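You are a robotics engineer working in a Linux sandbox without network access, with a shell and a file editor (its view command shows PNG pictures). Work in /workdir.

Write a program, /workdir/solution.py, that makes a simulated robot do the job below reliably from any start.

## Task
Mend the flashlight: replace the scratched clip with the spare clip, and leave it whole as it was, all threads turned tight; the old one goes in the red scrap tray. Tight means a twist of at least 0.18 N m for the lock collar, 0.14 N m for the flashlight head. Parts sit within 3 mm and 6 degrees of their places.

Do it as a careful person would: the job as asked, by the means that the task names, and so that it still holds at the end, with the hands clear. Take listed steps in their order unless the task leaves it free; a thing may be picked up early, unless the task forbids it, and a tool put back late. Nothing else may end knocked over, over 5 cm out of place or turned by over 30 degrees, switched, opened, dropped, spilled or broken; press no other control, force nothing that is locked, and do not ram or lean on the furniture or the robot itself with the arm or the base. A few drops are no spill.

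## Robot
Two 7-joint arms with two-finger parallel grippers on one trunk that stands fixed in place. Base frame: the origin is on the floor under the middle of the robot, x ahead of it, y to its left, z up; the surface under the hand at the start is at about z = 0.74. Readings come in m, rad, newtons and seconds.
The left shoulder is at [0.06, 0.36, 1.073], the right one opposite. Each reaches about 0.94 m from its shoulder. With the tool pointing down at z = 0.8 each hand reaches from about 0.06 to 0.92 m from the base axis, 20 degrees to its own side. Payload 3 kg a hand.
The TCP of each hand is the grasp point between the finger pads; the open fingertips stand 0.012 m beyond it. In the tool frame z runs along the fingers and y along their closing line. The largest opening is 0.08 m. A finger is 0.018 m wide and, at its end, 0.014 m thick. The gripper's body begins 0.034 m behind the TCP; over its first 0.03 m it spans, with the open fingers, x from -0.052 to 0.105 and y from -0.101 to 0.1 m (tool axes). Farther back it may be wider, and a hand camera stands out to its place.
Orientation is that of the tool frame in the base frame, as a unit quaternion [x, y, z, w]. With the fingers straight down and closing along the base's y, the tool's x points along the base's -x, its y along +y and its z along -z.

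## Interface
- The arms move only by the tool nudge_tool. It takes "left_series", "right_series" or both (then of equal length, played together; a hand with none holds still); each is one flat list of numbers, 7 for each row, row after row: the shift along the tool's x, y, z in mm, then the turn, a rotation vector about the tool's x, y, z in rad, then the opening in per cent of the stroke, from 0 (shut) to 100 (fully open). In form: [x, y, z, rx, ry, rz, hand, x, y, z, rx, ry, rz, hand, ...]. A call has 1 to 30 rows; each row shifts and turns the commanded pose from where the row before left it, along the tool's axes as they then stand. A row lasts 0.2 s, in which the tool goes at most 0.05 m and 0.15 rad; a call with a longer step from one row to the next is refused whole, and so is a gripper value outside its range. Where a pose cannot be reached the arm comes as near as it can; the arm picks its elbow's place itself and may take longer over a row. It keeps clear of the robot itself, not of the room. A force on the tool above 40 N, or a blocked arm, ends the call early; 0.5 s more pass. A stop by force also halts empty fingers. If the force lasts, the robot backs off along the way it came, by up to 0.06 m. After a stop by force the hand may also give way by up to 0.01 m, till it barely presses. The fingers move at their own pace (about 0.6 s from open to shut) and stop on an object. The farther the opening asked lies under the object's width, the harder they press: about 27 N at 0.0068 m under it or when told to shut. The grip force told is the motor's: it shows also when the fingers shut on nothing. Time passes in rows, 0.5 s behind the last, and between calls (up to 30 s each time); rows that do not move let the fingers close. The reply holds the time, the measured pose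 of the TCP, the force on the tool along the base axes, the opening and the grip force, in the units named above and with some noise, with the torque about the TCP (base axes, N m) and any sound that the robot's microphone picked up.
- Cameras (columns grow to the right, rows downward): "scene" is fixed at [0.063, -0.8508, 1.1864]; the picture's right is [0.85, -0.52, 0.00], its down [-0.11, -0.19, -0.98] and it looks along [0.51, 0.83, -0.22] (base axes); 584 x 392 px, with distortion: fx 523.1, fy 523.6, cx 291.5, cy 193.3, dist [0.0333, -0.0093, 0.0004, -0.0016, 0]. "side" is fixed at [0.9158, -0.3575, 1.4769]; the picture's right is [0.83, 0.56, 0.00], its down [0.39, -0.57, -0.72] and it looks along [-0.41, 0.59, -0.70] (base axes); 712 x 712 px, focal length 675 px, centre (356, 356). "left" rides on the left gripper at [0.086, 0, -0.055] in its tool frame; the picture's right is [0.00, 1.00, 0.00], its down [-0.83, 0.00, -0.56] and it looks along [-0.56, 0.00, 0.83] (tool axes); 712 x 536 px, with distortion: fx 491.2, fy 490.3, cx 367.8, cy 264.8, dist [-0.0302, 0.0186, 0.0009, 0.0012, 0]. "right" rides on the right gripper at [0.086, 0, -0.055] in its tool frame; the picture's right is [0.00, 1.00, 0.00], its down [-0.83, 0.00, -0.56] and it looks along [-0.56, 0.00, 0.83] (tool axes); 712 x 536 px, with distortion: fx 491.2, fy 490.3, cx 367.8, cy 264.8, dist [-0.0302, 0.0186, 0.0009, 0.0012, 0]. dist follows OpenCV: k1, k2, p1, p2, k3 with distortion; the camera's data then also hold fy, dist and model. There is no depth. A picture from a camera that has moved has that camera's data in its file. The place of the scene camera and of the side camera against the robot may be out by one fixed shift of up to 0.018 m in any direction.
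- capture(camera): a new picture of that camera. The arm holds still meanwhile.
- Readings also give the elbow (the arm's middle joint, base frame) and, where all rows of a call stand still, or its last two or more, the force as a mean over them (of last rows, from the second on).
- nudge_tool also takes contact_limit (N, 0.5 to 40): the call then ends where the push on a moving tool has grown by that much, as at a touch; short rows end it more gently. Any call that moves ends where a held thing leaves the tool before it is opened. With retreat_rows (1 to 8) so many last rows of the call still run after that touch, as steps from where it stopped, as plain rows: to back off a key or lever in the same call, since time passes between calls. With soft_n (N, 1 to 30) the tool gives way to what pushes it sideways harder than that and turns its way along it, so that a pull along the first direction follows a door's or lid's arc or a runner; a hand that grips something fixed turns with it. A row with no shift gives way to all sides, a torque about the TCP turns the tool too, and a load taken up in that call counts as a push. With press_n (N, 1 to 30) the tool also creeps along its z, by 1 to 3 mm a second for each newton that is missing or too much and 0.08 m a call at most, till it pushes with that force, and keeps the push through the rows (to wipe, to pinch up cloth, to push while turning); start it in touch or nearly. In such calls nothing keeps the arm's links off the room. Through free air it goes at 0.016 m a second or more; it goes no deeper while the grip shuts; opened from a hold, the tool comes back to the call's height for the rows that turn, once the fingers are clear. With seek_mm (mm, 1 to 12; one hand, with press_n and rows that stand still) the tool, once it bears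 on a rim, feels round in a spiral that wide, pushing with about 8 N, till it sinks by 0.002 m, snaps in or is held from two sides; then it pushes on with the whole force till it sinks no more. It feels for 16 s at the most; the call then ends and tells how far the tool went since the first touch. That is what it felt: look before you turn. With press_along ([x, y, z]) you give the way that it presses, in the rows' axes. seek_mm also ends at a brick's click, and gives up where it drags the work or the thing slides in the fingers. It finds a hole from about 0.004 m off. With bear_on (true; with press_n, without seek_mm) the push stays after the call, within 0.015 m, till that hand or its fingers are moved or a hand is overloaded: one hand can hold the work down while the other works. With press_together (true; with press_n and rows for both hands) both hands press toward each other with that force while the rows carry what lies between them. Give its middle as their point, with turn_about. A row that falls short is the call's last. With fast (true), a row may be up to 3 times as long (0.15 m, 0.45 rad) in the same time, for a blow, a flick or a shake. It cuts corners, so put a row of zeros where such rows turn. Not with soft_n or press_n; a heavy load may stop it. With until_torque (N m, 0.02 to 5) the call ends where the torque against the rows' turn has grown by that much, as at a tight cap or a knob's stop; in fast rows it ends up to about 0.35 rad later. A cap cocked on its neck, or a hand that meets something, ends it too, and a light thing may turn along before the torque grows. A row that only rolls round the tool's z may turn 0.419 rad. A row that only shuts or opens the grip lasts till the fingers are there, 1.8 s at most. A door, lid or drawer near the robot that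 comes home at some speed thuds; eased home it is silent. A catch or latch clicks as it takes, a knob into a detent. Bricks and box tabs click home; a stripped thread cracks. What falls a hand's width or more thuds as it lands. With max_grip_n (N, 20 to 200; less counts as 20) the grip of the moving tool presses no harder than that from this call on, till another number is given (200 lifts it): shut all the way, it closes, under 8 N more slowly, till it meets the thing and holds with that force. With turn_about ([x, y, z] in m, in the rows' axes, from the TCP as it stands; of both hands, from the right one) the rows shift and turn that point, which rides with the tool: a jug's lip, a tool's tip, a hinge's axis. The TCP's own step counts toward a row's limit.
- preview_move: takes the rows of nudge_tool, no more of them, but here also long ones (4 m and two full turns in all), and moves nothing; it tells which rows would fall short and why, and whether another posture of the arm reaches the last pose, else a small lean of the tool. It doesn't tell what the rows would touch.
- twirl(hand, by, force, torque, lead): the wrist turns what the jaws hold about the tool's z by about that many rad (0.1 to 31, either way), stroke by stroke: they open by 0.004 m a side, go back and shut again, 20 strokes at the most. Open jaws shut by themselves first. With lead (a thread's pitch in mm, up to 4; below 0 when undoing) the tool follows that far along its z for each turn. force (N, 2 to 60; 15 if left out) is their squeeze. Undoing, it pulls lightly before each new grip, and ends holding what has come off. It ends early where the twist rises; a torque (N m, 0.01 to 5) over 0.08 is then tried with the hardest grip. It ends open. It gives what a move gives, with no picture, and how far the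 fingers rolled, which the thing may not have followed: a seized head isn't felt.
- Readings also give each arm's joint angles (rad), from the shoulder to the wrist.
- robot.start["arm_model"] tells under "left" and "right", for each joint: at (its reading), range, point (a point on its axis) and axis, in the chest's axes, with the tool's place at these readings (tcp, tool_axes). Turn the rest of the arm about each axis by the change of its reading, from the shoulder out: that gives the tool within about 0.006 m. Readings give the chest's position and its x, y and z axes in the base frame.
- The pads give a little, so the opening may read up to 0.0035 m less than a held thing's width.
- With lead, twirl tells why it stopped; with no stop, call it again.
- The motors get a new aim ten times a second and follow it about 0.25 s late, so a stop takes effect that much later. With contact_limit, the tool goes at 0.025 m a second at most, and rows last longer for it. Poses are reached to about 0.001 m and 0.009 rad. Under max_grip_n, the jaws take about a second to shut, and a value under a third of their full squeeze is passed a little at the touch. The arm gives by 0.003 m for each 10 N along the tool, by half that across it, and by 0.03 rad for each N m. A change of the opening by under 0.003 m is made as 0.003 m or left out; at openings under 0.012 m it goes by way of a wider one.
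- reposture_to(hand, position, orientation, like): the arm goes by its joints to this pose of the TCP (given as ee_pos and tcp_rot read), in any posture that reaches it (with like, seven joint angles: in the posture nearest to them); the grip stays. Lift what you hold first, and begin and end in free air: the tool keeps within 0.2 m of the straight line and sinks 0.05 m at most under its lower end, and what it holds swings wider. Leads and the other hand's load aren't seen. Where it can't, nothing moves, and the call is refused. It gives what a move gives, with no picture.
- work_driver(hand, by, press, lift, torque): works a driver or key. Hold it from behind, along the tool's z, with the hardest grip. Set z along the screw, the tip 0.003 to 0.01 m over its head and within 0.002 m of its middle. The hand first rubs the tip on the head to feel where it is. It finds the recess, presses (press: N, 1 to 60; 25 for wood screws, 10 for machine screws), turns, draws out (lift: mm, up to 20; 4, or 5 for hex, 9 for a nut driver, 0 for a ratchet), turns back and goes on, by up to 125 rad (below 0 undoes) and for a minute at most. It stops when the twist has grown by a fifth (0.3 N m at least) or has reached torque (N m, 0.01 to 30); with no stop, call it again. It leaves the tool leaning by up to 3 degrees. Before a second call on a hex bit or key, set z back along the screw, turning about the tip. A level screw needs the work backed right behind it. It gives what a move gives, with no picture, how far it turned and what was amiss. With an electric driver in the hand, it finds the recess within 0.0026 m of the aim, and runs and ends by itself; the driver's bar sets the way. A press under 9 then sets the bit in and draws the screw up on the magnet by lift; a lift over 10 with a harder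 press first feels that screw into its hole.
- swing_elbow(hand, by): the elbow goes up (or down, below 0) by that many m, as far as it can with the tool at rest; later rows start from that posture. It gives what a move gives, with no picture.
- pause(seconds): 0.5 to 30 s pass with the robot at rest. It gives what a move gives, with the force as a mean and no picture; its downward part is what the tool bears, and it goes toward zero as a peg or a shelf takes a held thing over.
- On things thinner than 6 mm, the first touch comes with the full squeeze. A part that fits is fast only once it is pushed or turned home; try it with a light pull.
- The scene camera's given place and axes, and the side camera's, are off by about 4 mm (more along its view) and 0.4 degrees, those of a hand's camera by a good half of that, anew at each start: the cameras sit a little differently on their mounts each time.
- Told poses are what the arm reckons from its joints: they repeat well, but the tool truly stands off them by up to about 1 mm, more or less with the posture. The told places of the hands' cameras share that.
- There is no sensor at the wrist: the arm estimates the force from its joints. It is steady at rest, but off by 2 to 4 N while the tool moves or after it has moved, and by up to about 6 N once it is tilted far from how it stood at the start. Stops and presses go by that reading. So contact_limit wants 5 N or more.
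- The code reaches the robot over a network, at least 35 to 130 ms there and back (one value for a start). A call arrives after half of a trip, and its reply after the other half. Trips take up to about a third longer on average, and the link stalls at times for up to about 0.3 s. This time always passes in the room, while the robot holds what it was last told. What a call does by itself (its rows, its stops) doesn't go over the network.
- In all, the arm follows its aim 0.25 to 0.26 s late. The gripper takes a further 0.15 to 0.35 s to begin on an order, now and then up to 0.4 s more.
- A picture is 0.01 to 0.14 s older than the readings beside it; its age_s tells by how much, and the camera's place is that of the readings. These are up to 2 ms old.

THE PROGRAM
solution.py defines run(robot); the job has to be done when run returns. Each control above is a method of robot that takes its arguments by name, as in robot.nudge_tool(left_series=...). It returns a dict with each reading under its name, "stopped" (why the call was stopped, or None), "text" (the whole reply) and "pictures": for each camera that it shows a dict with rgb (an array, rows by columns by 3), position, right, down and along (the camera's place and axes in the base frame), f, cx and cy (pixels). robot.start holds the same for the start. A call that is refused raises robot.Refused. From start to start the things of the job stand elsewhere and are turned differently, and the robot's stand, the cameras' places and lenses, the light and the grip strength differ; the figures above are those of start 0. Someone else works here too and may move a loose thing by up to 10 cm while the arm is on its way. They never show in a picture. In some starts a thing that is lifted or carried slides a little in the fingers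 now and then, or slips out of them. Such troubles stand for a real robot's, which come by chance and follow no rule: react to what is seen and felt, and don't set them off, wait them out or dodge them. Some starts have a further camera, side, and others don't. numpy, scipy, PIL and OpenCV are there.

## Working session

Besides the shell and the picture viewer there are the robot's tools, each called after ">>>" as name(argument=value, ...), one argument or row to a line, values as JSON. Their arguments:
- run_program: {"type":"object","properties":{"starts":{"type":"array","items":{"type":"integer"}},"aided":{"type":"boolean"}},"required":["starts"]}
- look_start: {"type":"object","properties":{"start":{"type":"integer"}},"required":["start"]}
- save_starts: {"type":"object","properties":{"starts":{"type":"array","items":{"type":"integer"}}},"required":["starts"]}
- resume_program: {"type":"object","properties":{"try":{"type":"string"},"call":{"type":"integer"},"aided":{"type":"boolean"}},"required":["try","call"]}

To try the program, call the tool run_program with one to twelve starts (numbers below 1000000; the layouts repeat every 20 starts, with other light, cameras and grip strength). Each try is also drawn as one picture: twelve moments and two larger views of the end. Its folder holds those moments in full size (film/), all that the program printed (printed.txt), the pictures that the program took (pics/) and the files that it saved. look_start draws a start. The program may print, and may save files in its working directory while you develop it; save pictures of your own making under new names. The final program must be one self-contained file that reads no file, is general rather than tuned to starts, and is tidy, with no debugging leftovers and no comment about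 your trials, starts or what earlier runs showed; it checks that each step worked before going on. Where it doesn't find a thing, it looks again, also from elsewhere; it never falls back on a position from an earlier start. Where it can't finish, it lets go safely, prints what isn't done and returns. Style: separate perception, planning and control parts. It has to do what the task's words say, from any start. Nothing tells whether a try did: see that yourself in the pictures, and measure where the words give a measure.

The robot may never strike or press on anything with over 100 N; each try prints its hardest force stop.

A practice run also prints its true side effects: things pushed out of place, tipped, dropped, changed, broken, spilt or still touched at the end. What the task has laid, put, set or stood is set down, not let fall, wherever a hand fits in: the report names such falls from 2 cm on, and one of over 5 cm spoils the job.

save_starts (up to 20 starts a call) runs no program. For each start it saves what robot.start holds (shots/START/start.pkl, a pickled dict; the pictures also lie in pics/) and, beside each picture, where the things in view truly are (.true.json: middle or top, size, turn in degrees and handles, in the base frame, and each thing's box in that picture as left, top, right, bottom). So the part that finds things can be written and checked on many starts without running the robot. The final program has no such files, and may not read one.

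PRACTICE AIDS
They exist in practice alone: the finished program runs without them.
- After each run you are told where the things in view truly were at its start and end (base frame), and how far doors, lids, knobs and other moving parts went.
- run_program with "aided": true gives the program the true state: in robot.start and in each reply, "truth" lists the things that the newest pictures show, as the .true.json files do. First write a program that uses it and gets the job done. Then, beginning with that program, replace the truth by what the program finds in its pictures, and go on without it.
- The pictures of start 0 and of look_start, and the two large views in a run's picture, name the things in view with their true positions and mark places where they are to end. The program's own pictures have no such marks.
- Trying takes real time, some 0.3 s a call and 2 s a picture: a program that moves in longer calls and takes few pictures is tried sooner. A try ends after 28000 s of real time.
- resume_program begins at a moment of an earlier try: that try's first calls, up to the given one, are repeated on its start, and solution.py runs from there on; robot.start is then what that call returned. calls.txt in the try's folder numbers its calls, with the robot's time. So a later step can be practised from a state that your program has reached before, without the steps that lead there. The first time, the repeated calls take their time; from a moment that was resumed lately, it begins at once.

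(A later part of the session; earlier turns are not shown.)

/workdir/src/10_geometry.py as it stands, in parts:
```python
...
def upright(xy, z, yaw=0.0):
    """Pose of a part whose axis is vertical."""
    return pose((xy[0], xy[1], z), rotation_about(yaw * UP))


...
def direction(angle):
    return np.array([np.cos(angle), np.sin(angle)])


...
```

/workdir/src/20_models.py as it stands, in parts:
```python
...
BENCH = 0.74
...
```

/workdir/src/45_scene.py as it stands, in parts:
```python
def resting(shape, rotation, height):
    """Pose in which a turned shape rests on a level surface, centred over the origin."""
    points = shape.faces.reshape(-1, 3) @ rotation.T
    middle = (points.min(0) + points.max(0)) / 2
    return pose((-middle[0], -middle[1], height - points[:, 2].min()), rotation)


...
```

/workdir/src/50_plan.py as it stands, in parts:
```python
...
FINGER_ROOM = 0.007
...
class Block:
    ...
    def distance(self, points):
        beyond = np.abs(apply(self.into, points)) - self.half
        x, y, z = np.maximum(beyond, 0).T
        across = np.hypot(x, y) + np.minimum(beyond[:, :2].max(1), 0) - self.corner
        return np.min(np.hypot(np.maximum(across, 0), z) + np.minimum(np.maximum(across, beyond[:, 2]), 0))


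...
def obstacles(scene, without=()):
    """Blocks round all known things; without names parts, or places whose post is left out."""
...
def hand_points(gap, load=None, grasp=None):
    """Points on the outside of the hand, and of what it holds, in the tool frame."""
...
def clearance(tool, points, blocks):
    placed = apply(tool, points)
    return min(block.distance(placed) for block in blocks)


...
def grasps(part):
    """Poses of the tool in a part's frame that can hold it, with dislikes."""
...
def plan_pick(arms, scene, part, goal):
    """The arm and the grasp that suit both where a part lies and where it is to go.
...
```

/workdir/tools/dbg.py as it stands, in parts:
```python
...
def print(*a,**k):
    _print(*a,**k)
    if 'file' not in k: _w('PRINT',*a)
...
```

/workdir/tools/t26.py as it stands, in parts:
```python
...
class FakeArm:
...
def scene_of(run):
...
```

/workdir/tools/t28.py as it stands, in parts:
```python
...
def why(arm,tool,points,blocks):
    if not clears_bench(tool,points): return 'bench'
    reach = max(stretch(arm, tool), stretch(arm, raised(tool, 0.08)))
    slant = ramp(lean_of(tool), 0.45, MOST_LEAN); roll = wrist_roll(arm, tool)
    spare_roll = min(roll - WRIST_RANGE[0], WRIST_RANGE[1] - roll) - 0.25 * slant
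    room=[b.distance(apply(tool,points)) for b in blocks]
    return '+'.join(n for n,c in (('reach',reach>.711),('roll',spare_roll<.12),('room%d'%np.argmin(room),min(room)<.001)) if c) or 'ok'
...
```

```bash
cd /workdir; cat src/70_job.py
```

```text
# ======================================================================================
# Control: the job
# ======================================================================================

MOST_TROUBLES = 8
MOST_ACTIONS = 24
STROKE_ROLLS = (-2.4, 0.74)
TIGHT_TWIST = 0.3
LEAST_TWIST = 0.22
NECK_AIMS = ((0, 0), (0.0012, 0), (-0.0012, 0), (0, 0.001), (0, -0.001))
FIRST_STATIONS = ((0, 0.57, 0.04), (0, 0.57, 0.35), (1, 0.57, -0.3), (1, 0.38, -0.1), (0, 0.38, 0.25))
SURVEY_STATIONS = ((-0.09, -0.03, 0), (-0.07, -0.2, 0), (-0.07, 0.12, 0), (-0.2, -0.03, 0),
                   (0, -0.16, 60), (0, 0.1, -60))


class Job:
    """Carries the parts about, checking each step and trying it again where it failed."""

    def __init__(self, robot):
        self.scene = Scene()
        self.arms = [Arm(robot, "left"), Arm(robot, "right")]
        self.arm = self.held = self.grasp = None

    # ---- Moving and looking ----

    def travel(self, target):
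        if self.scene.fixture is None:
            waypoints = [raised(self.arm.tool, max(1.05 - self.arm.tool[2, 3], 0)), target]
        else:
            points = hand_points(self.arm.gap, self.held, self.grasp)
            waypoints = route(self.arm, target, points, surroundings(self.scene))
        self.arm.go(*waypoints, speed=0.12 if self.held else 0.2)

    def stand_aside(self):
        self.travel(tool_pose((0.4, 0.42 * self.arm.handedness, 1.12)))

    def use(self, arm):
        if arm is not self.arm:
            self.stand_aside()
            self.arm = arm
        if self.scene.fixture is not None and not arm.calibrated:
            self.calibrate()

    def look(self):
        view = self.arm.look()
        if self.held:
            self.held.where = view.tool @ inverse(self.grasp)
        return view

    def look_down_on(self, point, yaw, height=0.055, lean=0.0):
        tool = tool_pose(point + height * UP, yaw, lean)
        self.travel(viewpoint(self.arm, tool, point, surroundings(self.scene)))
        return self.look()

    def look_round(self, rise=0.0):
        """Pictures of the flashlight from four sides."""
        summit = self.scene.summit()
        return [self.look_down_on(summit, yaw_for_roll(self.arm, summit, roll), height + rise)
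                for roll, height in ((1.2, 0.07), (0, 0.035), (-1.2, 0.07), (-2.4, 0.035))]

    def overviews(self):
        """Pictures of the bench from high up, from one place after another."""
        for x, y, yaw in SURVEY_STATIONS:
            point = np.r_[self.scene.axis + (x, y), BENCH]
            yield self.look_down_on(point, np.radians(yaw), 0.375, -0.25)

    def find_flashlight(self):
        self.arm = self.arms[1]
        for index, x, y in FIRST_STATIONS:
            self.use(self.arms[index])
            self.travel(tool_pose((x, y, 1.12), 0, -0.25))
            view = self.look()
            fixture = find_fixture(view)
            if fixture is not None:
                self.scene.fixture = fixture
                self.scene.set_axis(fixture[:, 3])
                self.scene.update(view)
                self.arms.sort(key=lambda arm: distance(arm.shoulder, fixture[:3, 3]))
                self.use(self.arms[0])
                return
        raise Trouble("the flashlight was not found")

    def calibrate(self):
        """Look at the flashlight from all round, to learn how the camera sits on the hand."""
        arm, scene = self.arm, self.scene
        for rise in (0.0, 0.02, 0.04):
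            views = self.look_round(rise)
            crown, crown_pose = scene.crown()
            change, fixture, crown_pose, support = calibrate(views, scene.fixture, crown, crown_pose)
            if support > 0.65:
                arm.mount = arm.mount @ change
                for view in views:
                    view.camera = view.camera @ change
                scene.fixture = fixture
                scene.set_axis(crown_pose[:, 3])
                arm.calibrated = any(other.calibrated for other in self.arms)
                if not arm.calibrated and scene.measure_whole(views):
                    scene.note_homes()
                    arm.calibrated = True
                if arm.calibrated:
                    return
        raise Trouble("the flashlight could not be measured")

    def survey(self, *wanted):
        """Look over the bench from high up, from further places until all that is wanted is seen."""
        missing = set(wanted)
        for view in self.overviews():
            missing -= set(self.scene.update(view))
            if not missing:
                return
        for part in missing - {TRAY}:
            self.lose(part)
        raise Trouble("the tray is not seen")

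    def lose(self, part):
        part.place = "lost"
        raise Trouble(f"the {part.name} is not seen where it should be")

    def inspect(self, part, yaw):
        """Measure a part from close by, where it is believed to be."""
        scene = self.scene
        if part.place == "flashlight":
            if not scene.measure_seated(self.look_down_on(scene.summit(), yaw), part):
                self.lose(part)
            return
        summit = apply(part.where, part.body.points)[:, 2].max()
        for turn in (0, 0, 0.9, 0, -1.8, 0):
            view = self.look_down_on(np.array([*part.where[:2, 3], summit]), yaw + turn)
            if not scene.find_part(view, part):
                self.lose(part)
            if part.place != "peg" or scene.measure_leg(view):
                return
            yaw = part_yaw(part.where)
        raise Trouble("the leg of the spare clip is not seen")

    def look_closely(self, part, point):
        """Whether a lost part lies near a point; seen from two sides, where the barrel is not in the way."""
        reachable = [arm for arm in (self.arm, *self.arms) if distance(arm.shoulder[:2], point[:2]) < 0.86]
        if not reachable:
            return False
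        self.use(reachable[0])
        roll = wrist_roll(self.arm, tool_pose(point, heading(self.scene.axis - point[:2])))
        yaws = [yaw_for_roll(self.arm, point, np.clip(roll, -2.2, 0.6) + turn) for turn in (-0.75, 0.75)]
        return self.scene.find_fallen([self.look_down_on(point, yaw, 0.075) for yaw in yaws], part, point)

    def search(self, part):
        """Find a lost part: in the tray, on the barrel, on the peg, or wherever something looks like it."""
        scene = self.scene
        if part is scene.old and self.tray_is_filled():
            part.place, part.where = "tray", scene.tray @ resting(part.body, part.rests[0][0], TRAY_FLOOR - BENCH)
            return
        neck = np.r_[scene.axis, NECK_TOP]
        if scene.find_on_barrel(self.look_down_on(neck, part.home_yaw, 0.08), part):
            return
        tried = []
        for view in self.overviews():
            scene.update(view)
            if part is scene.spare and scene.find_on_peg(view):
                part.place = "peg"
                return
            for point in [*scene.suspects(view, part)[:3], neck]:
                if all(distance(point, other) > 0.015 for other in tried):
                    tried.append(point)
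                    if self.look_closely(part, point):
                        return
        raise Trouble(f"the {part.name} is nowhere to be seen")

    # ---- Taking ----

    def holds(self, part):
        return abs(self.arm.gap - part.width) < 0.004

    def close_on(self, part, grasp, **options):
        """Come down round a part and shut the fingers on it; returns the grasp as it turned out."""
        arm, target = self.arm, part.where @ grasp
        arm.opening = part.width + 2 * FINGER_ROOM
        self.travel(raised(target, HOVER))
        if arm.lower(arm.tool[2, 3] - target[2, 3] - 0.003):
            raise Trouble(f"the fingers met something on their way to the {part.name}")
        for rise in (0, 0.0007, 0.0014, 0.0021):
            if rise:  # the fingertips caught on the wider ring underneath
                arm.set_fingers(part.width + 2 * FINGER_ROOM)
                arm.go(raised(target, rise + 0.003))
            arm.go(raised(target, rise))
            arm.set_fingers(0, **options)
            if arm.gap < part.width + 0.0015:
                break
        if not self.holds(part):
            raise Trouble(f"the fingers did not close on the {part.name}")
        in_hand = inverse(arm.tool) @ part.where
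        return inverse(shifted(in_hand, (0, -in_hand[1, 3], 0)))

    def take(self, part, goal):
        scene = self.scene
        self.survey(*([part] if part.place in ("peg", "bench") else []), *([TRAY] if goal == "tray" else []))
        if part is scene.top and part.place == "flashlight":
            return self.unscrew()
        for _ in range(3):
            others = [arm for arm in self.arms if arm is not self.arm]
            arm, grasp = plan_pick([self.arm, *others], scene, part, goal)
            self.use(arm)
            if part.place == "astray":
                break
            expected = part.where
            self.inspect(part, part_yaw(expected) if part.place == "peg" else tool_yaw(expected @ grasp))
            if distance(part.where[:3, 3], expected[:3, 3]) < 0.01 and turn_between(part.where, expected) < 0.15:
                break
        else:
            raise Trouble(f"the {part.name} keeps changing its place")
        grasp = self.close_on(part, grasp, max_grip_n=200)
        if part.place == "flashlight" and not self.comes_off(part):
            part.tips += 0.0005
            raise Trouble(f"the barrel rises with the {part.name}")
        clear = {"flashlight": NECK_TOP, "peg": PEG_SEAT + 0.007}.get(part.place, part.where[2, 3]) + 0.012
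        self.held, self.grasp, part.place = part, grasp, "hand"
        arm.lift(clear - (arm.tool @ inverse(grasp))[2, 3])

    def comes_off(self, part):
        """Lift a part a little; if the loose barrel rises with it, set both down again."""
        before = self.look()
        self.arm.lift(0.008, speed=0.02)
        free = self.scene.barrel_stayed(before, self.look(), part)
        if not free:
            self.arm.lift(-0.008, speed=0.02)
        return free

    # ---- Putting ----

    def check_load(self):
        """Make sure that the part is still held, and see how it now sits in the fingers."""
        part = self.held
        if not self.holds(part):
            raise Trouble(f"the {part.name} slipped out")
        view = self.look()
        grasp, support = fit_grasp(view, part.details, self.grasp)
        if support > GOOD_FIT:
            self.grasp = grasp
            part.where = view.tool @ inverse(grasp)
        return view

    def set_down(self, where, short):
        """Lower the held part toward its place; tells whether it got there, or no more than short above."""
        arm, part, target = self.arm, self.held, where @ self.grasp
        touched = arm.lower(arm.tool[2, 3] - target[2, 3] + 0.006, creep=0.012)
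        if not self.holds(part):
            raise Trouble(f"the {part.name} slipped out")
        if not touched and tilt(where) < 0.1:
            raise Trouble(f"nothing bears the {part.name}")
        return arm.tool[2, 3] - target[2, 3] < short

    def let_go(self, place):
        arm, part = self.arm, self.held
        part.where, part.place = arm.tool @ inverse(self.grasp), place
        self.held = None
        arm.set_fingers(arm.gap + 2 * FINGER_ROOM)
        arm.lift(HOVER, speed=0.08)

    def choose_place(self, goal, options):
        where, _ = best_place(self.arm, self.scene, self.held, self.grasp, goal, options)
        if where is None:
            raise Trouble(f"the hand finds no way to put the {self.held.name} on the {goal}")
        return where

    def hover_over(self, where, height):
        """Carry the held part over a place; returns a picture from there, or None if the part shifted."""
        grasp = self.grasp
        self.travel(raised(where @ grasp, height))
        view = self.check_load()
        return view if turn_between(grasp, self.grasp) < 0.08 else None

    def put_on_bench(self, part):
        """A part that cannot be set down level will topple, and has to be looked for afterwards."""
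        taken = []
        for _ in range(5):
            where = self.choose_place("bench", bench_places(self.scene, part, self.grasp, taken))
            view = self.hover_over(where, 0.06)
            if view is None:
                continue
            if is_bare(view, where[:2, 3], 0.028, self.scene.covers(), least_seen=0):
                self.travel(raised(where @ self.grasp, 0.04))
                if not self.set_down(where, short=0.006):
                    raise Trouble(f"the {part.name} met something above the bench")
                return self.let_go("bench" if tilt(where) < 0.1 else "lost")
            taken.append(where[:2, 3])
        raise Trouble("there is no free place on the bench")

    def put_in_tray(self, part):
        scene = self.scene
        for _ in range(5):
            expected = scene.tray
            where = self.choose_place("tray", tray_places(scene, part, self.grasp))
            view = self.hover_over(where, 0.09)
            if view is None:
                continue
            if not scene.find_tray(view):
                self.survey(TRAY)
            elif distance(scene.tray[:2, 3], expected[:2, 3]) < 0.004:
                self.travel(raised(where @ self.grasp, 0.05))
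                if not self.set_down(where, short=0.012):
                    raise Trouble(f"the {part.name} met something above the tray's floor")
                self.let_go("tray")
                return self.check_tray()
        raise Trouble("the tray keeps changing its place")

    def tray_is_filled(self):
        scene = self.scene
        views = (view for view in self.overviews() if TRAY in scene.update(view))
        return any(lies_in_tray(view, scene.tray, scene.covers()) for view in islice(views, 3))

    def check_tray(self):
        if not self.tray_is_filled():
            self.lose(self.scene.old)

    def put_on_flashlight(self, part):
        arm, scene = self.arm, self.scene
        where = self.choose_place("flashlight", flashlight_places(scene, part, self.grasp))
        hover = raised(where @ self.grasp, NECK_TOP - part.seat + 0.065)
        aside = -0.025 * np.sign(hover[:3, 1] @ (hover[:3, 3] - arm.shoulder)) * hover[:3, 1]
        self.travel(shifted(hover, aside))
        if not scene.measure_axis(self.check_load()):
            raise Trouble("the neck of the barrel is not seen")
        where[:2, 3] = scene.axis
        self.thread_on(part, self.choose_place("flashlight", [(where, 0.0)]))
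        yaw = tool_yaw(arm.tool)
        self.let_go("flashlight")
        self.inspect(part, yaw)

    def thread_on(self, part, seat):
        """Lower the held part over the neck; where it catches on the rim, aim a little to the side."""
        arm, over = self.arm, raised(seat, NECK_TOP - part.seat)
        arm.go(raised(over @ self.grasp, 0.065), raised(over @ self.grasp, 0.03), speed=0.08)
        if arm.lower(0.021):
            raise Trouble(f"the {part.name} met something above the neck")
        for offset in NECK_AIMS:
            self.check_load()
            aim = shifted(over @ self.grasp, rotation_about(tool_yaw(arm.tool) * UP) @ (*offset, 0))
            arm.line_up(aim)
            if self.set_down(raised(seat, THREAD_LENGTH if part is self.scene.top else 0), short=0.0025):
                return
            arm.lift(aim[2, 3] + 0.009 - arm.tool[2, 3])
        raise Trouble(f"the {part.name} does not go over the neck")

    # ---- The thread ----

    def grip_top(self, undo, **options):
        """Take the top with the wrist wound up for a stroke."""
        top = self.scene.top
        roll = STROKE_ROLLS[(self.arm.handedness > 0) != undo]
        yaw = yaw_for_roll(self.arm, self.scene.axis, roll)
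        self.inspect(top, yaw)
        self.close_on(top, tool_pose((top.tips + FINGERTIP) * UP, yaw - part_yaw(top.where)), **options)

    def regrip(self, angle, **options):
        """Let go of the top, roll the wrist by angle and take it again."""
        arm, top = self.arm, self.scene.top
        arm.set_fingers(top.width + 2 * FINGER_ROOM)
        if arm.roll(angle):
            raise Trouble("the wrist was stopped")
        arm.set_fingers(0, **options)
        if not self.holds(top):
            raise Trouble("the fingers did not close on the top")

    def unscrew(self):
        self.use(self.arms[0])
        arm, scene, top = self.arm, self.scene, self.scene.top
        self.grip_top(True, max_grip_n=200)
        for stroke in range(1, 17):
            if arm.roll(-np.pi, -THREAD_PITCH / 2):
                raise Trouble("the top does not turn")
            top.where = upright(scene.axis, top.seat + THREAD_LENGTH, tool_yaw(arm.tool))
            grasp = tool_pose((arm.tool[2, 3] - top.where[2, 3]) * UP)
            if stroke * THREAD_PITCH / 2 > THREAD_LENGTH * 1.1 and self.comes_off(top):
                self.held, self.grasp, top.place = top, grasp, "hand"
                arm.lift(0.012)
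                return
            self.regrip(np.pi)
        raise Trouble("the top does not come off")

    def steady_twist(self):
        before = self.arm.twist
        self.arm.play([STILL])
        return (before + self.arm.twist) / 2

    def try_twist(self):
        """Creep on with the full grip, then let go: the twist that the top bore.

        The reading's zero wanders as the arm moves, so only its drop on letting go is trusted.
        """
        arm = self.arm
        slack = arm.twist
        arm.set_fingers(0, max_grip_n=200)
        for _ in range(8):
            arm.roll(0.012)
            if arm.twist - slack > TIGHT_TWIST + 0.08:
                break
        loaded = self.steady_twist()
        arm.set_fingers(self.scene.top.width + 2 * FINGER_ROOM)
        return loaded - self.steady_twist()

    def tighten(self):
        """Tells whether the top is at the end of its thread and has borne the full twist there."""
        self.arm.set_fingers(self.scene.top.width + 2 * FINGER_ROOM)
        twists = [self.try_twist()]
        while len(twists) < 12 and np.mean(twists[-2:]) > 0.1:
            twists.append(self.try_twist())
            if len(twists) >= 3 and np.mean(twists[-3:]) > TIGHT_TWIST:
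                return True
        return len(twists) == 12 and np.mean(twists[-6:]) > LEAST_TWIST

    def screw_on(self):
        """Tells whether the top got tight."""
        self.use(self.arms[0])
        arm, top = self.arm, self.scene.top
        self.grip_top(False, max_grip_n=22)
        for _ in range(14):
            start = tool_yaw(arm.tool)
            if arm.roll(np.pi, THREAD_PITCH / 2, until_torque=0.25) and self.tighten():
                arm.lift(HOVER)
                top.where = top.seated(self.scene.axis)
                return True
            self.regrip(-((start - tool_yaw(arm.tool) + 0.5) % (2 * np.pi) - 0.5), max_grip_n=22)
        arm.set_fingers(top.width + 2 * FINGER_ROOM)
        arm.lift(HOVER)
        return False

    # ---- Whole steps ----

    def arrived(self, part, goal):
        if part.place != goal or goal != "flashlight" or part is self.scene.top:
            return part.place == goal
        return abs(part.where[2, 3] - part.seat) < 0.002 and abs(part.askew - THREAD_DRAG) < np.radians(2.5)

    def back_off(self):
        """After a step that failed: note a part that is gone, and rise clear."""
        arm = self.arm
        if self.held and not self.holds(self.held):
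            self.held.where = arm.tool @ inverse(self.grasp)
            self.held.place, self.held = "lost", None
        if not self.held:
            arm.set_fingers(min(max(arm.gap, 0.042) + 2 * FINGER_ROOM, 0.06))
        if arm.tool[2, 3] < 1.0:
            arm.retreat()

    def put(self, part, goal):
        """Put the held part at its goal or, if this grasp does not allow that, on the bench."""
        scene = self.scene
        where, _ = best_place(self.arm, scene, part, self.grasp, goal, PLACES[goal](scene, part, self.grasp))
        if where is None or goal == "bench":
            self.put_on_bench(part)
        elif goal == "tray":
            self.put_in_tray(part)
        else:
            self.put_on_flashlight(part)

    def move(self, part, goal):
        """Do whatever brings a part nearer to its goal, until it is there."""
        troubles, troubled = 0, False
        for _ in range(MOST_ACTIONS):
            if self.arrived(part, goal):
                return
            try:
                if part.place == "lost":
                    self.search(part)
                elif part.place != "hand":
                    self.take(part, goal)
                else:
                    if troubled:
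                        self.survey()
                    self.put(part, goal)
                troubled = False
            except Trouble as trouble:
                troubles, troubled = troubles + 1, True
                if troubles == MOST_TROUBLES:
                    raise
                print(f"Trying again: {trouble}.")
                self.back_off()
                if part.place == "astray":
                    part.place = "lost"
        raise Trouble(f"the {part.name} could not be put on the {goal}")

    def is_closed(self):
        """Measure the flashlight from all round; tells whether the top is all the way down."""
        scene = self.scene
        if not any(scene.measure_whole(self.look_round(rise)) for rise in (0.0, 0.02, 0.04)):
            raise Trouble("the flashlight does not look as it should")
        return scene.top.where[2, 3] < scene.top.seat + THREAD_LENGTH / 2

    def close_up(self):
        """Screw the top tight; if its thread does not take, set it on anew."""
        for _ in range(4):
            try:
                if self.screw_on() and self.is_closed():
                    return
                self.move(self.scene.top, "bench")
            except Trouble as trouble:
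                print(f"Trying again: {trouble}.")
                self.back_off()
            self.move(self.scene.top, "flashlight")
        raise Trouble("the flashlight does not close")

    def check_headings(self):
        for part in (self.scene.spare, self.scene.lanyard):
            if abs(part.askew) > np.radians(6):
                raise Trouble(f"tightening has turned the {part.name} by {np.degrees(part.askew):.0f} degrees")

    def give_up(self):
        """Set down whatever is held, and take the hand away."""
        self.back_off()
        try:
            if self.held:
                self.put_on_bench(self.held)
            self.stand_aside()
        except Trouble:
            if self.held:
                self.arm.lower(self.arm.tool[2, 3] - BENCH)
                self.held = None
            self.back_off()

    def steps(self):
        scene = self.scene
        return [
            ("find the flashlight", self.find_flashlight),
            ("take off the top", lambda: self.move(scene.top, "bench")),
            ("take off the lanyard ring", lambda: self.move(scene.lanyard, "bench")),
            ("take off the grip ring", lambda: self.move(scene.grip, "bench")),
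            ("lay the scratched clip in the tray", lambda: self.move(scene.old, "tray")),
            ("fit the spare clip", lambda: self.move(scene.spare, "flashlight")),
            ("put back the grip ring", lambda: self.move(scene.grip, "flashlight")),
            ("put back the lanyard ring", lambda: self.move(scene.lanyard, "flashlight")),
            ("put back the top", lambda: self.move(scene.top, "flashlight")),
            ("screw the top tight", self.close_up),
            ("see that the scratched clip is still in the tray", self.check_tray),
            ("see that clip and lanyard eye point as they did", self.check_headings),
        ]


def run(robot):
    job = Job(robot)
    steps = job.steps()
    for index, (_, step) in enumerate(steps):
        try:
            step()
        except (Trouble, robot.Refused) as trouble:
            job.give_up()
            print(f"Stopped: {trouble}. Not done: {'; '.join(name for name, _ in steps[index:])}.")
            return
    print("The flashlight is mended.")
```

```bash
cd /workdir; cat tools/t26.py tools/t28.py tools/t40.py tools/inject.py tools/dbg.py tools/lib.py tools/build.sh tools/ed.py
```

```text
from lib import *
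import time,re
class FakeArm:
    def __init__(s,side): s.side=side; s.handedness=1 if side=='left' else -1; s.shoulder=np.array([.06,.36*s.handedness,1.073]); s.tool=tool_pose((.57,.04,1.12)); s.missed=[]; s.gap=.05
def scene_of(run):
    ns=views_before(run,'plan_pick'); 
    # first overview with tray and peg known
    for n in range(6,12):
        v,sc=L(run,n)
        if v.tool[2,3]>1.05:
            sc.update(v)
            if sc.tray is not None and sc.peg is not None: return v,sc
    return None,None
def show(g): return 'yaw %.0f lean %.0f'%(np.degrees(wrap(tool_yaw(g))),np.degrees(lean_of(g)))
if __name__=='__main__':
  for run in sys.argv[1:]:
    v,sc=scene_of(run)
    if sc is None: print(run,'none'); continue
    print(run,sc.axis.round(3),'tray',(sc.tray[:2,3]-sc.axis).round(3),'peg',(sc.peg[:2,3]-sc.axis).round(3),round(np.degrees(part_yaw(sc.peg))))
    for p in sc.parts[:4]: p.place='flashlight'; p.where=p.seated(sc.axis)
    arms=[FakeArm('left'),FakeArm('right')]; arms.sort(key=lambda a:distance(a.shoulder,sc.fixture[:3,3]))
    for part,goal in ((sc.top,'bench'),(sc.lanyard,'bench'),(sc.grip,'bench'),(sc.old,'tray'),(sc.spare,'flashlight'),(sc.grip,'flashlight'),(sc.lanyard,'flashlight'),(sc.top,'flashlight')):
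        t0=time.process_time()
        try:
            arm,g=plan_pick(arms,sc,part,goal); t1=time.process_time(); part.place='hand'
            w,c=best_place(arm,sc,part,g,goal,PLACES[goal](sc,part,g))
            print('  ',part.name,goal,arm.side,show(g),None if w is None else ((w[:2,3]-sc.axis).round(3),round(np.degrees(tilt(w))),show(w@g)),'cost %.2f'%c,'%.1fs %.1fs'%(t1-t0,time.process_time()-t1))
            part.where=w; part.place=goal
        except Trouble as e: print('  ',e); part.place=goal; part.where=part.seated(sc.axis)
from t26 import *
from collections import Counter
def why(arm,tool,points,blocks):
    if not clears_bench(tool,points): return 'bench'
    reach = max(stretch(arm, tool), stretch(arm, raised(tool, 0.08)))
    slant = ramp(lean_of(tool), 0.45, MOST_LEAN); roll = wrist_roll(arm, tool)
    spare_roll = min(roll - WRIST_RANGE[0], WRIST_RANGE[1] - roll) - 0.25 * slant
    room=[b.distance(apply(tool,points)) for b in blocks]
    return '+'.join(n for n,c in (('reach',reach>.711),('roll',spare_roll<.12),('room%d'%np.argmin(room),min(room)<.001)) if c) or 'ok'
if __name__=='__main__':
  rng=np.random.default_rng(1)
  v,sc=scene_of('023_start21')
  arms=[FakeArm('left'),FakeArm('right')]
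  for p in sc.parts[:4]: p.place='lost'
  for part,ks in ((sc.top,(1,)),(sc.old,(0,3,4))):
    for k in ks:
      part.where=upright(sc.axis+(-.1,.05),0,0)@resting(part.body,part.rests[k][0],BENCH); part.place='astray'
      points=hand_points(part.width+2*FINGER_ROOM)
      print(part.name,k,[(round(np.degrees(wrap(tool_yaw(part.where@g)))),round(np.degrees(lean_of(part.where@g))*np.sign(-(part.where@g)[2,0])),round((part.where@g)[2,3]-BENCH,3),len(set_downs(part,g,BENCH))) for g,_ in grasps(part) if clears_bench(part.where@g,points)])
      for rep in range(6):
          a=rng.uniform(0,2*np.pi); xy=sc.axis+rng.uniform(.08,.13)*direction(rng.uniform(1.2,4))
          part.where=upright(xy,0,a)@resting(part.body,part.rests[k][0],BENCH)
          blocks=obstacles(sc,(part,part.place))
          print('  ',(xy-sc.axis).round(2),round(np.degrees(a)),[dict(Counter(why(arm,part.where@g,points,blocks) for g,_ in grasps(part))) for arm in arms])
      part.place='lost'
  print([ (i,inverse(b.into)[:3,3].round(2),b.half.round(3)) for i,b in enumerate(blocks)])
from t26 import *
import t26,lib
rng=np.random.default_rng(1)
tot={}
for run in ('023_start21','023_start28','023_start26'):
    v,sc=scene_of(run)
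    arms=[FakeArm('left'),FakeArm('right')]; arms.sort(key=lambda a:distance(a.shoulder,sc.fixture[:3,3]))
    for part,goal,ks in ((sc.grip,'flashlight',(0,)),(sc.lanyard,'flashlight',(0,)),(sc.top,'flashlight',(0,1)),(sc.spare,'flashlight',(0,3))):
      for k in ks:
        n=0
        while n<10:
          for p in sc.parts[:4]: p.place='lost'
          sc.spare.place='lost'
          a=rng.uniform(0,2*np.pi); xy=sc.axis+rng.uniform(.05,.13)*direction(rng.uniform(0,6.28))
          part.where=upright(xy,0,a)@resting(part.body,part.rests[k][0],BENCH); part.place='astray'
          if clearance(part.where,part.body.points,obstacles(sc,(part,)))<.002: continue
          n+=1
          try: plan_pick(arms,sc,part,goal); ok=1
          except Trouble: ok=0
          tot.setdefault((part.name,k),[]).append((round(distance(xy,sc.axis)*1000),ok))
for k,x in tot.items(): print(k,np.mean([o for _,o in x]).round(2),'fails at',sorted(d for d,o in x if not o))
# ---- development: let parts go at random moments ----
_SEED,_CHANCE=1,{'top':.35,'lanyard ring':.25,'grip ring':.25,'scratched clip':.6,'spare clip':.6}
_st=dict(rng=None,held=None,rows=None,done=set())
_follow=Arm.follow
def _f(arm,path,rests=0,**o):
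    j=_job[0]
    if j.held is not _st['held']:
        _st['held']=j.held; _st['rows']=None
        if j.held is not None:
            if _st['rng'] is None: _st['rng']=np.random.default_rng(_SEED+int(abs(j.scene.axis[0]*1e7+j.scene.axis[1]*1e8))%100000)
            key=(j.held.name,j.scene.spare.place=='flashlight')
            if key not in _st['done'] and _st['rng'].random()<_CHANCE[j.held.name]: _st['rows']=int(_st['rng'].integers(4,45))
            _st['done'].add(key)
    if _st['rows'] is not None:
        if _st['rows']<len(path):
            k=_st['rows']; _st['rows']=None
            r=_follow(arm,path[:k+1],0,**o)
            arm.set_fingers(arm.gap+.005); arm.play([STILL]); arm.set_fingers(0)
            _w('INJECT',j.held.name,_t(arm.tool))
            return 'the held thing left the tool (injected)'
        _st['rows']-=len(path)
    return _follow(arm,path,rests,**o)
Arm.follow=_f
# ---- development logging ----
import pickle as _pickle, traceback as _tb, sys as _sys
_log=open('log.txt','w'); _n=[0]; _T={}; _job=[None]; _calls=[0]
def _w(*a): print(*a,file=_log,flush=True)
def _p(m): return '[%s] y%.1f t%.1f'%(' '.join('%.1f'%v for v in m[:3,3]*1000),np.degrees(part_yaw(m)),np.degrees(tilt(m)))
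def _t(m): return '[%s] y%.1f l%.1f'%(' '.join('%.1f'%v for v in m[:3,3]*1000),np.degrees(wrap(tool_yaw(m))),np.degrees(np.arccos(np.clip(-m[2,2],-1,1))))
def _who(): return '<'.join(f.name for f in _tb.extract_stack()[::-1] if f.name[0] not in '_<' and f.name not in('nudge_tool','go','play','follow','run','move','main','look'))[:50]
class _Robot:
    def __init__(s,r): s._r=r; s.start=r.start; s.Refused=r.Refused
    def nudge_tool(s,**k):
        r=s._r.nudge_tool(**k); _calls[0]+=1; side='left' if 'left_series' in k else 'right'
        m=pose(r[side+'_ee_pos'],Rotation.from_quat(r[side+'_tcp_rot']).as_matrix())
        extra=[l for l in r['text'].split('\n') if not l.startswith(('left','right','clock','chest','truth','stopped'))]
        _w('#%d t%.0f'%(_calls[0],r['clock']),side[0],_who(),_t(m),'gap%.1f'%(r[side+'_finger_gap']*1000),'G%.0f'%r[side+'_finger_force'],'Fz',r[side+'_ft_force'][2],'Tz',r[side+'_ft_torque'][2],'STOP '+r['stopped'].split(': ',1)[-1][:60] if r['stopped'] else '',extra or '')
        return r
    def capture(s,**k):
        r=s._r.capture(**k); _calls[0]+=1; _T.clear(); _T.update({t['name']:t for t in r.get('truth',[])}); s._pic=r['pictures'][k['camera']]; return r
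def _wrap(cls,name,show):
    f=getattr(cls,name) if not isinstance(cls,dict) else cls[name]
    def _g(*a,**k):
        r=f(*a,**k); _w('     ',name,show(r,*a)); return r
    setattr(cls,name,_g) if not isinstance(cls,dict) else cls.__setitem__(name,_g)
def _seen(view,arm):
    _n[0]+=1; j=_job[0]
    st={k:v for k,v in vars(j.scene).items() if isinstance(v,np.ndarray)}
    pic=dict(arm.robot._pic); pic['rgb']=cv2.imencode('.png',pic['rgb'])[1]
    _pickle.dump(dict(pic=pic,camera=view.camera,tool=view.tool,gap=view.gap,scene=st,parts=[(p.place,p.where,p.home_yaw) for p in j.scene.parts],grasp=j.grasp,truth=dict(_T)),open('v%03d.pkl'%_n[0],'wb'))
    return 'v%03d #%d %s '%(_n[0],_calls[0],_who())+'; '.join('%s %s y%s t%s'%(n,t['centre'],t['yaw'],t.get('tilt')) for n,t in _T.items() if j.held and 'centre' in t and (n==j.held.name or j.held.name=='top' and 'head' in n))
_wrap(Arm,'look',_seen)
_wrap(globals(),'fit_grasp',lambda r,v,p,g:'%s sup %.2f change mm %s deg %s -> %s'%(_job[0].held.name,r[1],((inverse(r[0])-inverse(g))[:3,3]*1000).round(1),np.degrees(rotation_vector(inverse(r[0])@g)).round(1),_p(v.tool@inverse(r[0]))))
_wrap(Scene,'measure_axis',lambda r,s,v:(r,(s.axis*1000).round(1)))
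_wrap(Scene,'measure_seated',lambda r,s,v,p:(p.name,r and _p(p.where)))
_wrap(Scene,'measure_whole',lambda r,s,v:(r,[_p(p.where) for p in s.stack() if p is not s.grip]))
_wrap(Scene,'suspects',lambda r,s,v,p:(p.name,[(x*1000).round() for x in r],_T.get('flashlight head' if p is s.top else p.name)))
_wrap(globals(),'locate',lambda r,v,p,n:(p.name,_p(r[0]),round(r[1],2)))
_wrap(globals(),'lies_in_tray',lambda r,*a:r)
_wrap(Job,'choose_place',lambda r,s,g,o:(g,_p(r),'tool',_t(r@s.grasp)))
_wrap(Scene,'find_part',lambda r,s,v,p:(p.name,r and _p(p.where)))
_wrap(Scene,'find_tray',lambda r,s,v:r and _p(s.tray))
_wrap(globals(),'calibrate',lambda r,*a:((r[0][:3,3]*1000).round(1),(rotation_vector(r[0])*1000).round(1),round(r[3],2)))
_wrap(globals(),'plan_pick',lambda r,a,s,p,g:(p.name,r[0].side,_t(r[1]),'world',_t(p.where@r[1])))
_wrap(Job,'comes_off',lambda r,s,p:(p.name,r))
_wrap(Scene,'measure_leg',lambda r,s,v:(r,_p(s.spare.where)))
_wrap(Job,'try_twist',lambda r,*a:round(r,2))
_print=print
def print(*a,**k):
    _print(*a,**k)
    if 'file' not in k: _w('PRINT',*a)
_init=Job.__init__
def _i(s,r): _job[0]=s; _init(s,r)
Job.__init__=_i
_run=run
def run(robot): _run(_Robot(robot))
import glob,pickle,sys
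sys.path.insert(0,'/workdir/tools')
exec(''.join(open(f).read() for f in sorted(glob.glob('/workdir/src/[1-9]*.py'))))
from mont import mont
from truth import truth
def draw(img,view,shape,where,hidden=(),col=(0,255,255),zoom=1):
    pts,px,n=outline(view,shape,where,hidden)
    for p in px: cv2.circle(img,tuple((((p+0.5)*zoom-0.5)*16).astype(int)),12,col,-1,shift=4)
def bgr(view): return np.ascontiguousarray(view.raw[:,:,::-1]) if hasattr(view,'raw') else np.clip(view.rgb[:,:,::-1],0,255).astype(np.uint8)
from crop import crop
MOUNT=pose((0.086,0,-0.055),Rotation.from_matrix(np.column_stack([(0,1,0),(-0.8269,0,-0.5623),(-0.5623,0,0.8269)])).as_matrix())
I4=np.eye(4)
def V(f,side='left',fix=I4):
    d=pickle.load(open(f if f.endswith('pkl') else f'/workdir/runs/{f}.pkl','rb')); p=d['pictures'][side]
    tool=pose(d[side+'_ee_pos'],told_camera(p)[:3,:3]@MOUNT[:3,:3].T)
    v=View(p,tool@MOUNT@fix,tool,d[side+'_finger_gap']); v.raw=p['rgb']; v.d=d; return v
def overlay(v,items,half=120,centre=None,out=520):
    c=v.project(items[0][1][None,:3,3])[0] if centre is None else np.array(centre,float)
    im=crop(bgr(v),c[0],c[1],half,out); k=out/2/half
    for it in items:
        pts,px,n=outline(v,it[0],it[1],it[2] if len(it)>2 else ())
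        for p in px: cv2.circle(im,tuple((((p-c)*k+out/2)*16).astype(int)),16,(0,255,255),-1,shift=4)
    return im
def D(s,run='012'): return pickle.load(open(f'/workdir/runs/{run}_start{s}/data.pkl','rb'))
def W(d,fix=I4):
    side=d['side']; p=d['pictures'][side]
    tool=pose(d[side+'_ee_pos'],told_camera(p)[:3,:3]@MOUNT[:3,:3].T)
    v=View(p,tool@MOUNT@fix,tool,d[side+'_finger_gap']); v.raw=p['rgb']; v.d=d; return v
def L(run,n):
    """view and scene from a logged picture"""
    d=pickle.load(open(glob.glob(f'/workdir/runs/{run}/v{n:03d}.pkl')[0],'rb')); p=dict(d['pic']); p['rgb']=cv2.imdecode(p['rgb'],1)
    v=View(p,d['camera'],d['tool'],d['gap']); v.raw=p['rgb']; v.d=d; sc=Scene()
    for k,x in d['scene'].items(): setattr(sc,k,x)
    for part,(pl,w,h) in zip(sc.parts,d['parts']): part.place,part.where,part.home_yaw=pl,w,h
    return v,sc
def views_before(name,pat):
    out=[]; n=None
    for l in open(glob.glob(f'/workdir/runs/{name}')[0]+'/log.txt'):
        if ' look v' in l: n=int(l.split()[1][1:])
        if pat in l: out.append(n)
    return out
def sheet(ims,cols,f='/workdir/view/a.png'):
    ims=list(ims)
    while len(ims)%cols: ims.append(ims[0]*0)
    cv2.imwrite(f,np.vstack([np.hstack(ims[i:i+cols]) for i in range(0,len(ims),cols)]))
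#!/bin/bash
# build.sh [extra files...] : concatenates src into solution.py
cd /workdir; python3 - "$@" <<'P'
import glob,sys
open('solution.py','w').write('\n\n\n'.join(open(f).read().strip('\n') for f in sorted(glob.glob('src/[1-9]*.py'))+sys.argv[1:])+'\n')
P
python3 -m py_compile solution.py && wc -l solution.py
def ed(name,*pairs):
    import glob
    f=glob.glob(f'/workdir/src/{name}*.py')[0]; s=open(f).read()
    for a,b in zip(pairs[::2],pairs[1::2]):
        assert s.count(a)==1,(s.count(a),a)
        s=s.replace(a,b)
    open(f,'w').write(s)
```

```bash
cd /workdir/tools; cat > t41.py <<'E'
from t28 import *
rng=np.random.default_rng(1)
for run in ('023_start21','023_start28','023_start26'):
    v,sc=scene_of(run)
    print(run,sc.axis.round(3),'card',None if sc.card is None else (sc.card[:2,3]-sc.axis).round(3),'tray',(sc.tray[:2,3]-sc.axis).round(3),'peg',(sc.peg[:2,3]-sc.axis).round(3))
    arms=[FakeArm('left'),FakeArm('right')]; arms.sort(key=lambda a:distance(a.shoulder,sc.fixture[:3,3]))
    for part,goal,ks in ((sc.grip,'flashlight',(0,)),(sc.top,'flashlight',(0,1)),(sc.spare,'flashlight',(0,3))):
      for k in ks:
        n=0
        while n<8:
          for p in sc.parts[:4]: p.place='lost'
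          sc.spare.place='lost'
          a=rng.uniform(0,2*np.pi); xy=sc.axis+rng.uniform(.05,.13)*direction(rng.uniform(0,6.28))
          part.where=upright(xy,0,a)@resting(part.body,part.rests[k][0],BENCH); part.place='astray'
          if clearance(part.where,part.body.points,obstacles(sc,(part,)))<.002: continue
          n+=1
          try: plan_pick(arms,sc,part,goal)
          except Trouble:
            points=hand_points(part.width+2*FINGER_ROOM); blocks=obstacles(sc,(part,part.place))
            print('  ',part.name,k,((xy-sc.axis)*1000).round(),round(np.degrees(a)),[{a:b for a,b in Counter(why(arm,part.where@g,points,blocks) for g,_ in grasps(part)).items() if a!='bench'} for arm in arms[:1]])
E
time python3 t41.py
```

```text
023_start21 [0.755 0.07 ] card [ 0.146 -0.018] tray [-0.073 -0.101] peg [ 0.021 -0.211]
   grip ring 0 [ 88. -11.] 101 [{'reach+roll+room10': 8, 'reach+roll+room2': 1, 'roll+room2': 2, 'reach+room10': 27, 'room2': 6, 'reach+room2': 15, 'reach+room3': 1}]
   grip ring 0 [ 62. -12.] 100 [{'reach+roll+room2': 7, 'reach+roll+room0': 1, 'roll+room2': 3, 'reach+room2': 28, 'reach+room10': 8, 'room2': 11, 'reach+room0': 2}]
   grip ring 0 [ 86. -49.] 280 [{'reach+room10': 31, 'reach+room2': 16, 'reach+room0': 1, 'reach+roll+room10': 8, 'reach+roll+room2': 1, 'roll+room2': 1, 'room2': 2}]
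   grip ring 0 [ 61. -81.] 22 [{'reach+room2': 21, 'reach+room10': 16, 'reach+room5': 2, 'reach+roll+room10': 5, 'reach+roll+room2': 2, 'reach+roll': 1, 'roll+room3': 1, 'roll+room2': 1, 'room2': 5, 'reach': 5, 'reach+room6': 1}]
   top 0 [ 34. -95.] 77 [{'reach+roll+room5': 3, 'reach+roll+room3': 1, 'roll+room2': 2, 'reach+roll+room6': 2, 'reach+roll': 1, 'roll+room3': 1, 'reach+room5': 13, 'room2': 6, 'reach+room2': 22, 'room5': 2, 'reach+room6': 4, 'reach+room3': 2, 'room3': 1}]
   top 0 [ 91. -51.] 9 [{'reach': 1, 'reach+room2': 15, 'reach+room3': 4, 'reach+room10': 28, 'reach+roll+room10': 8, 'reach+roll+room3': 1, 'roll+room2': 2, 'room2': 1}]
   top 1 [-51.  39.] 249 [{'room2': 25, 'room0': 7}]
   top 1 [ 37. -94.] 312 [{'reach+room10': 1, 'reach+room5': 4, 'reach+room2': 7, 'room2': 4, 'roll+room2': 8, 'roll+room3': 1, 'reach+roll+room6': 7}]
   spare clip 0 [-3. 69.] 359 [{'room2': 20, 'reach+room2': 7, 'reach+room10': 1, 'reach+room0': 2}]
   spare clip 0 [ 85. -49.] 273 [{'reach+roll+room10': 15, 'reach+room10': 15}]
   spare clip 0 [80. 42.] 248 [{'reach+room10': 7, 'reach+room0': 1, 'reach+room2': 22}]
   spare clip 0 [55. 74.] 277 [{'roll': 3, 'roll+room0': 3, 'roll+room2': 3, 'reach+roll+room2': 6, 'reach+room2': 10, 'room2': 5}]
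   spare clip 3 [ 80. -13.] 303 [{'reach+room10': 4, 'reach+room0': 1, 'reach+room2': 6, 'room2': 4, 'roll+room2': 8, 'reach+roll+room2': 7}]
   spare clip 3 [ 76. -30.] 111 [{'roll+room2': 3, 'reach+roll+room2': 2, 'reach+roll+room3': 1, 'reach+roll+room10': 9, 'reach+room10': 14, 'reach+room2': 1}]
   spare clip 3 [90.  9.] 137 [{'roll+room2': 5, 'reach+roll+room2': 1, 'reach+roll+room10': 9, 'reach+room10': 14, 'room2': 1}]
   spare clip 3 [109.  18.] 131 [{'roll+room2': 2, 'reach+roll+room2': 1, 'reach+roll+room10': 12, 'reach+room10': 15}]
023_start28 [0.755 0.019] card [0.177 0.068] tray [-0.095 -0.15 ] peg [ 0.042 -0.198]
   grip ring 0 [ 60. -19.] 205 [{'reach+room2': 34, 'reach+room0': 5, 'room2': 7, 'reach+room3': 3, 'reach+roll+room2': 7, 'roll+room2': 3, 'reach': 1}]
   grip ring 0 [48. 54.] 258 [{'reach+room2': 22, 'room1': 2, 'room2': 14, 'reach+room0': 1, 'reach+room3': 5, 'reach': 6, 'reach+roll+room3': 1, 'reach+roll+room2': 5, 'roll+room1': 2, 'roll+room2': 1, 'roll+room0': 1}]
   top 0 [ 83. -23.] 193 [{'reach+room2': 28, 'reach': 16, 'reach+room3': 4, 'reach+roll+room2': 7, 'reach+roll': 2, 'roll+room2': 1, 'room2': 2}]
   top 0 [124.  18.] 304 [{'reach+room10': 24, 'reach': 11, 'reach+room2': 14, 'reach+roll+room10': 8, 'reach+roll': 1, 'reach+roll+room2': 1, 'room2': 1}]
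   top 0 [66. 44.] 43 [{'reach+room2': 23, 'reach+room3': 4, 'reach+roll+room2': 6, 'reach+roll': 1, 'roll': 1, 'roll+room2': 2, 'room2': 11, 'reach': 10, 'room3': 2}]
   top 0 [96. 21.] 234 [{'reach': 20, 'reach+room2': 20, 'room3': 1, 'reach+room10': 3, 'reach+room3': 3, 'reach+roll+room2': 8, 'reach+roll': 1, 'roll+room2': 1, 'room2': 3}]
   top 0 [75. 10.] 318 [{'reach+room2': 26, 'reach+room3': 6, 'room3': 1, 'room2': 7, 'reach': 10, 'reach+roll+room2': 8, 'roll+room2': 2}]
   top 1 [-43.  69.] 48 [{'room0': 3, 'room2': 29}]
   top 1 [73. 41.] 315 [{'reach': 2, 'reach+room2': 10, 'room2': 4, 'roll+room2': 9, 'reach+roll+room2': 7}]
   top 1 [74. 67.] 334 [{'reach+room10': 2, 'reach': 3, 'reach+room2': 12, 'room2': 14, 'roll+room2': 1}]
   top 1 [73. 48.] 41 [{'reach+room10': 4, 'reach': 6, 'reach+room3': 3, 'reach+room2': 10, 'room2': 9}]
   top 1 [97. 20.] 227 [{'reach+room2': 11, 'reach': 12, 'reach+room10': 9}]
   top 1 [ 97. -58.] 291 [{'reach+room5': 2, 'reach': 12, 'reach+room3': 2, 'reach+roll+room2': 7, 'reach+roll+room3': 1, 'reach+roll': 8}]
   spare clip 0 [-88. -33.] 100 [{'reach+room2': 2, 'room2': 13, 'roll+room2': 15}]
   spare clip 0 [-75. -30.] 20 [{'room3': 3, 'room2': 18, 'reach+room2': 8, 'room8': 1}]
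   spare clip 0 [-88. -52.] 341 [{'room8': 12, 'room2': 8, 'reach+room2': 10}]
   spare clip 0 [129.   2.] 50 [{'reach+room2': 2, 'reach': 9, 'reach+room10': 19}]
   spare clip 0 [-35. -42.] 132 [{'reach+room2': 6, 'room2': 9, 'roll+room0': 5, 'roll+room2': 8, 'reach+roll+room2': 2}]
   spare clip 3 [ 33. -65.] 96 [{'roll+room2': 2, 'reach+roll+room2': 5, 'reach+roll+room5': 8, 'reach+room5': 5, 'reach+room2': 10}]
   spare clip 3 [-45. -46.] 299 [{'reach+room2': 6, 'room2': 9, 'roll+room0': 3, 'roll+room2': 10, 'reach+roll+room2': 2}]
   spare clip 3 [-63.  62.] 63 [{'room2': 30}]
023_start26 [0.605 0.02 ] card [0.165 0.003] tray [ 0.084 -0.025] peg [-0.056 -0.132]
   grip ring 0 [-36. -72.] 228 [{'room2': 21, 'room5': 28, 'roll+room2': 6, 'roll+room5': 5}]
   top 0 [ 77. -13.] 144 [{'room8': 7, 'room10': 3, 'room2': 31, 'reach+room9': 2, 'room9': 3, 'room3': 2, 'reach+room10': 1, 'reach+room8': 1, 'roll+room2': 7, 'roll+room9': 3}]
   top 0 [67. -4.] 33 [{'room2': 37, 'room8': 7, 'roll+room2': 11, 'room9': 1, 'reach+room9': 2, 'reach+room3': 2}]
   top 1 [65. 71.] 200 [{'room2': 9, 'room8': 16, 'room10': 4, 'reach+room10': 3}]
   top 1 [  10. -127.] 257 [{'reach+room5': 4, 'room5': 11, 'room2': 1, 'roll+room2': 6, 'roll+room3': 1, 'roll+room5': 9}]
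   spare clip 0 [-77.  22.] 35 [{'room0': 4, 'room2': 26}]
   spare clip 0 [79. 90.] 335 [{'room2': 8, 'room8': 10, 'room10': 6, 'reach+room10': 5, 'reach+room8': 1}]
   spare clip 0 [-16. -74.] 133 [{'reach+room5': 2, 'room5': 10, 'room2': 17, 'roll+room2': 1}]
   spare clip 0 [-82. -18.] 50 [{'room5': 2, 'room0': 6, 'room3': 1, 'room2': 21}]
real	0m13.712s
user	0m13.044s
sys	0m0.189s
```

```bash
cd /workdir/tools; python3 t26.py 023_start21 023_start26 023_start28 2>&1 | head -40; cd ..; tools/build.sh tools/dbg.py
```

```text
023_start21 [0.755 0.07 ] tray [-0.073 -0.101] peg [ 0.021 -0.211] -23
   top bench left yaw 15 lean 0 (array([0.028, 0.106]), 0, 'yaw -120 lean 0') cost 0.66 0.0s 0.1s
   lanyard ring bench left yaw 62 lean 0 (array([-0.092,  0.095]), 0, 'yaw 0 lean 0') cost 0.86 0.0s 0.1s
   grip ring bench left yaw 15 lean 0 (array([-0.155,  0.041]), 0, 'yaw 0 lean 0') cost 2.16 0.0s 0.1s
   scratched clip tray left yaw 0 lean 20 (array([-0.077, -0.116]), 35, 'yaw -105 lean 15') cost 3.50 5.1s 0.5s
   spare clip flashlight right yaw 0 lean 18 (array([0., 0.]), 0, 'yaw 2 lean 18') cost 0.00 0.1s 0.0s
   grip ring flashlight left yaw 15 lean 0 (array([0., 0.]), 0, 'yaw 16 lean 0') cost 0.00 0.1s 0.0s
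   lanyard ring flashlight left yaw 62 lean 0 (array([0., 0.]), 0, 'yaw 64 lean 0') cost 0.30 0.1s 0.0s
   top flashlight left yaw 165 lean 0 (array([0., 0.]), 0, 'yaw 165 lean 0') cost 0.00 0.1s 0.0s
023_start26 [0.605 0.02 ] tray [ 0.084 -0.025] peg [-0.056 -0.132] 0
   top bench left yaw 15 lean 0 (array([-0.068,  0.117]), 0, 'yaw -100 lean 0') cost 0.81 0.0s 0.1s
   lanyard ring bench left yaw -90 lean 0 (array([-0.16 ,  0.041]), 0, 'yaw 0 lean 0') cost 0.96 0.0s 0.1s
   grip ring bench left yaw 15 lean 0 (array([0.041, 0.155]), 0, 'yaw 60 lean 0') cost 1.26 0.0s 0.1s
   scratched clip tray left yaw 0 lean 20 (array([ 0.098, -0.017]), 35, 'yaw 30 lean 15') cost 3.73 5.5s 0.6s
   spare clip flashlight left yaw 0 lean 0 (array([0., 0.]), 0, 'yaw 2 lean 0') cost 0.00 0.1s 0.0s
   grip ring flashlight left yaw -75 lean 0 (array([0., 0.]), 0, 'yaw -74 lean 0') cost 0.00 0.1s 0.0s
   lanyard ring flashlight left yaw -90 lean 0 (array([0., 0.]), 0, 'yaw -88 lean 0') cost 0.00 0.1s 0.0s
   top flashlight left yaw 105 lean 0 (array([0., 0.]), 0, 'yaw 165 lean 0') cost 0.00 0.1s 0.0s
023_start28 [0.755 0.019] tray [-0.095 -0.15 ] peg [ 0.042 -0.198] -29
   top bench left yaw 15 lean 10 (array([0.028, 0.106]), 0, 'yaw -100 lean 10') cost 0.66 0.0s 0.1s
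   lanyard ring bench left yaw -90 lean 0 (array([-0.083,  0.08 ]), 0, 'yaw -20 lean 0') cost 0.66 0.0s 0.1s
   grip ring bench left yaw 15 lean 0 (array([-0.155,  0.041]), 0, 'yaw 0 lean 0') cost 1.49 0.0s 0.1s
   scratched clip tray left yaw 0 lean 20 (array([-0.114, -0.15 ]), 46, 'yaw -180 lean 26') cost 2.37 2.3s 0.3s
   spare clip flashlight right yaw 0 lean 6 (array([0., 0.]), 0, 'yaw 2 lean 6') cost 0.02 0.1s 0.0s
   grip ring flashlight left yaw 15 lean 0 (array([0., 0.]), 0, 'yaw 16 lean 0') cost 0.14 0.2s 0.0s
   lanyard ring flashlight left yaw -90 lean 0 (array([0., 0.]), 0, 'yaw -89 lean 0') cost 0.20 0.1s 0.0s
   top flashlight left yaw 45 lean 10 (array([0., 0.]), 0, 'yaw 45 lean 10') cost 0.00 0.1s 0.0s
1945 solution.py
```

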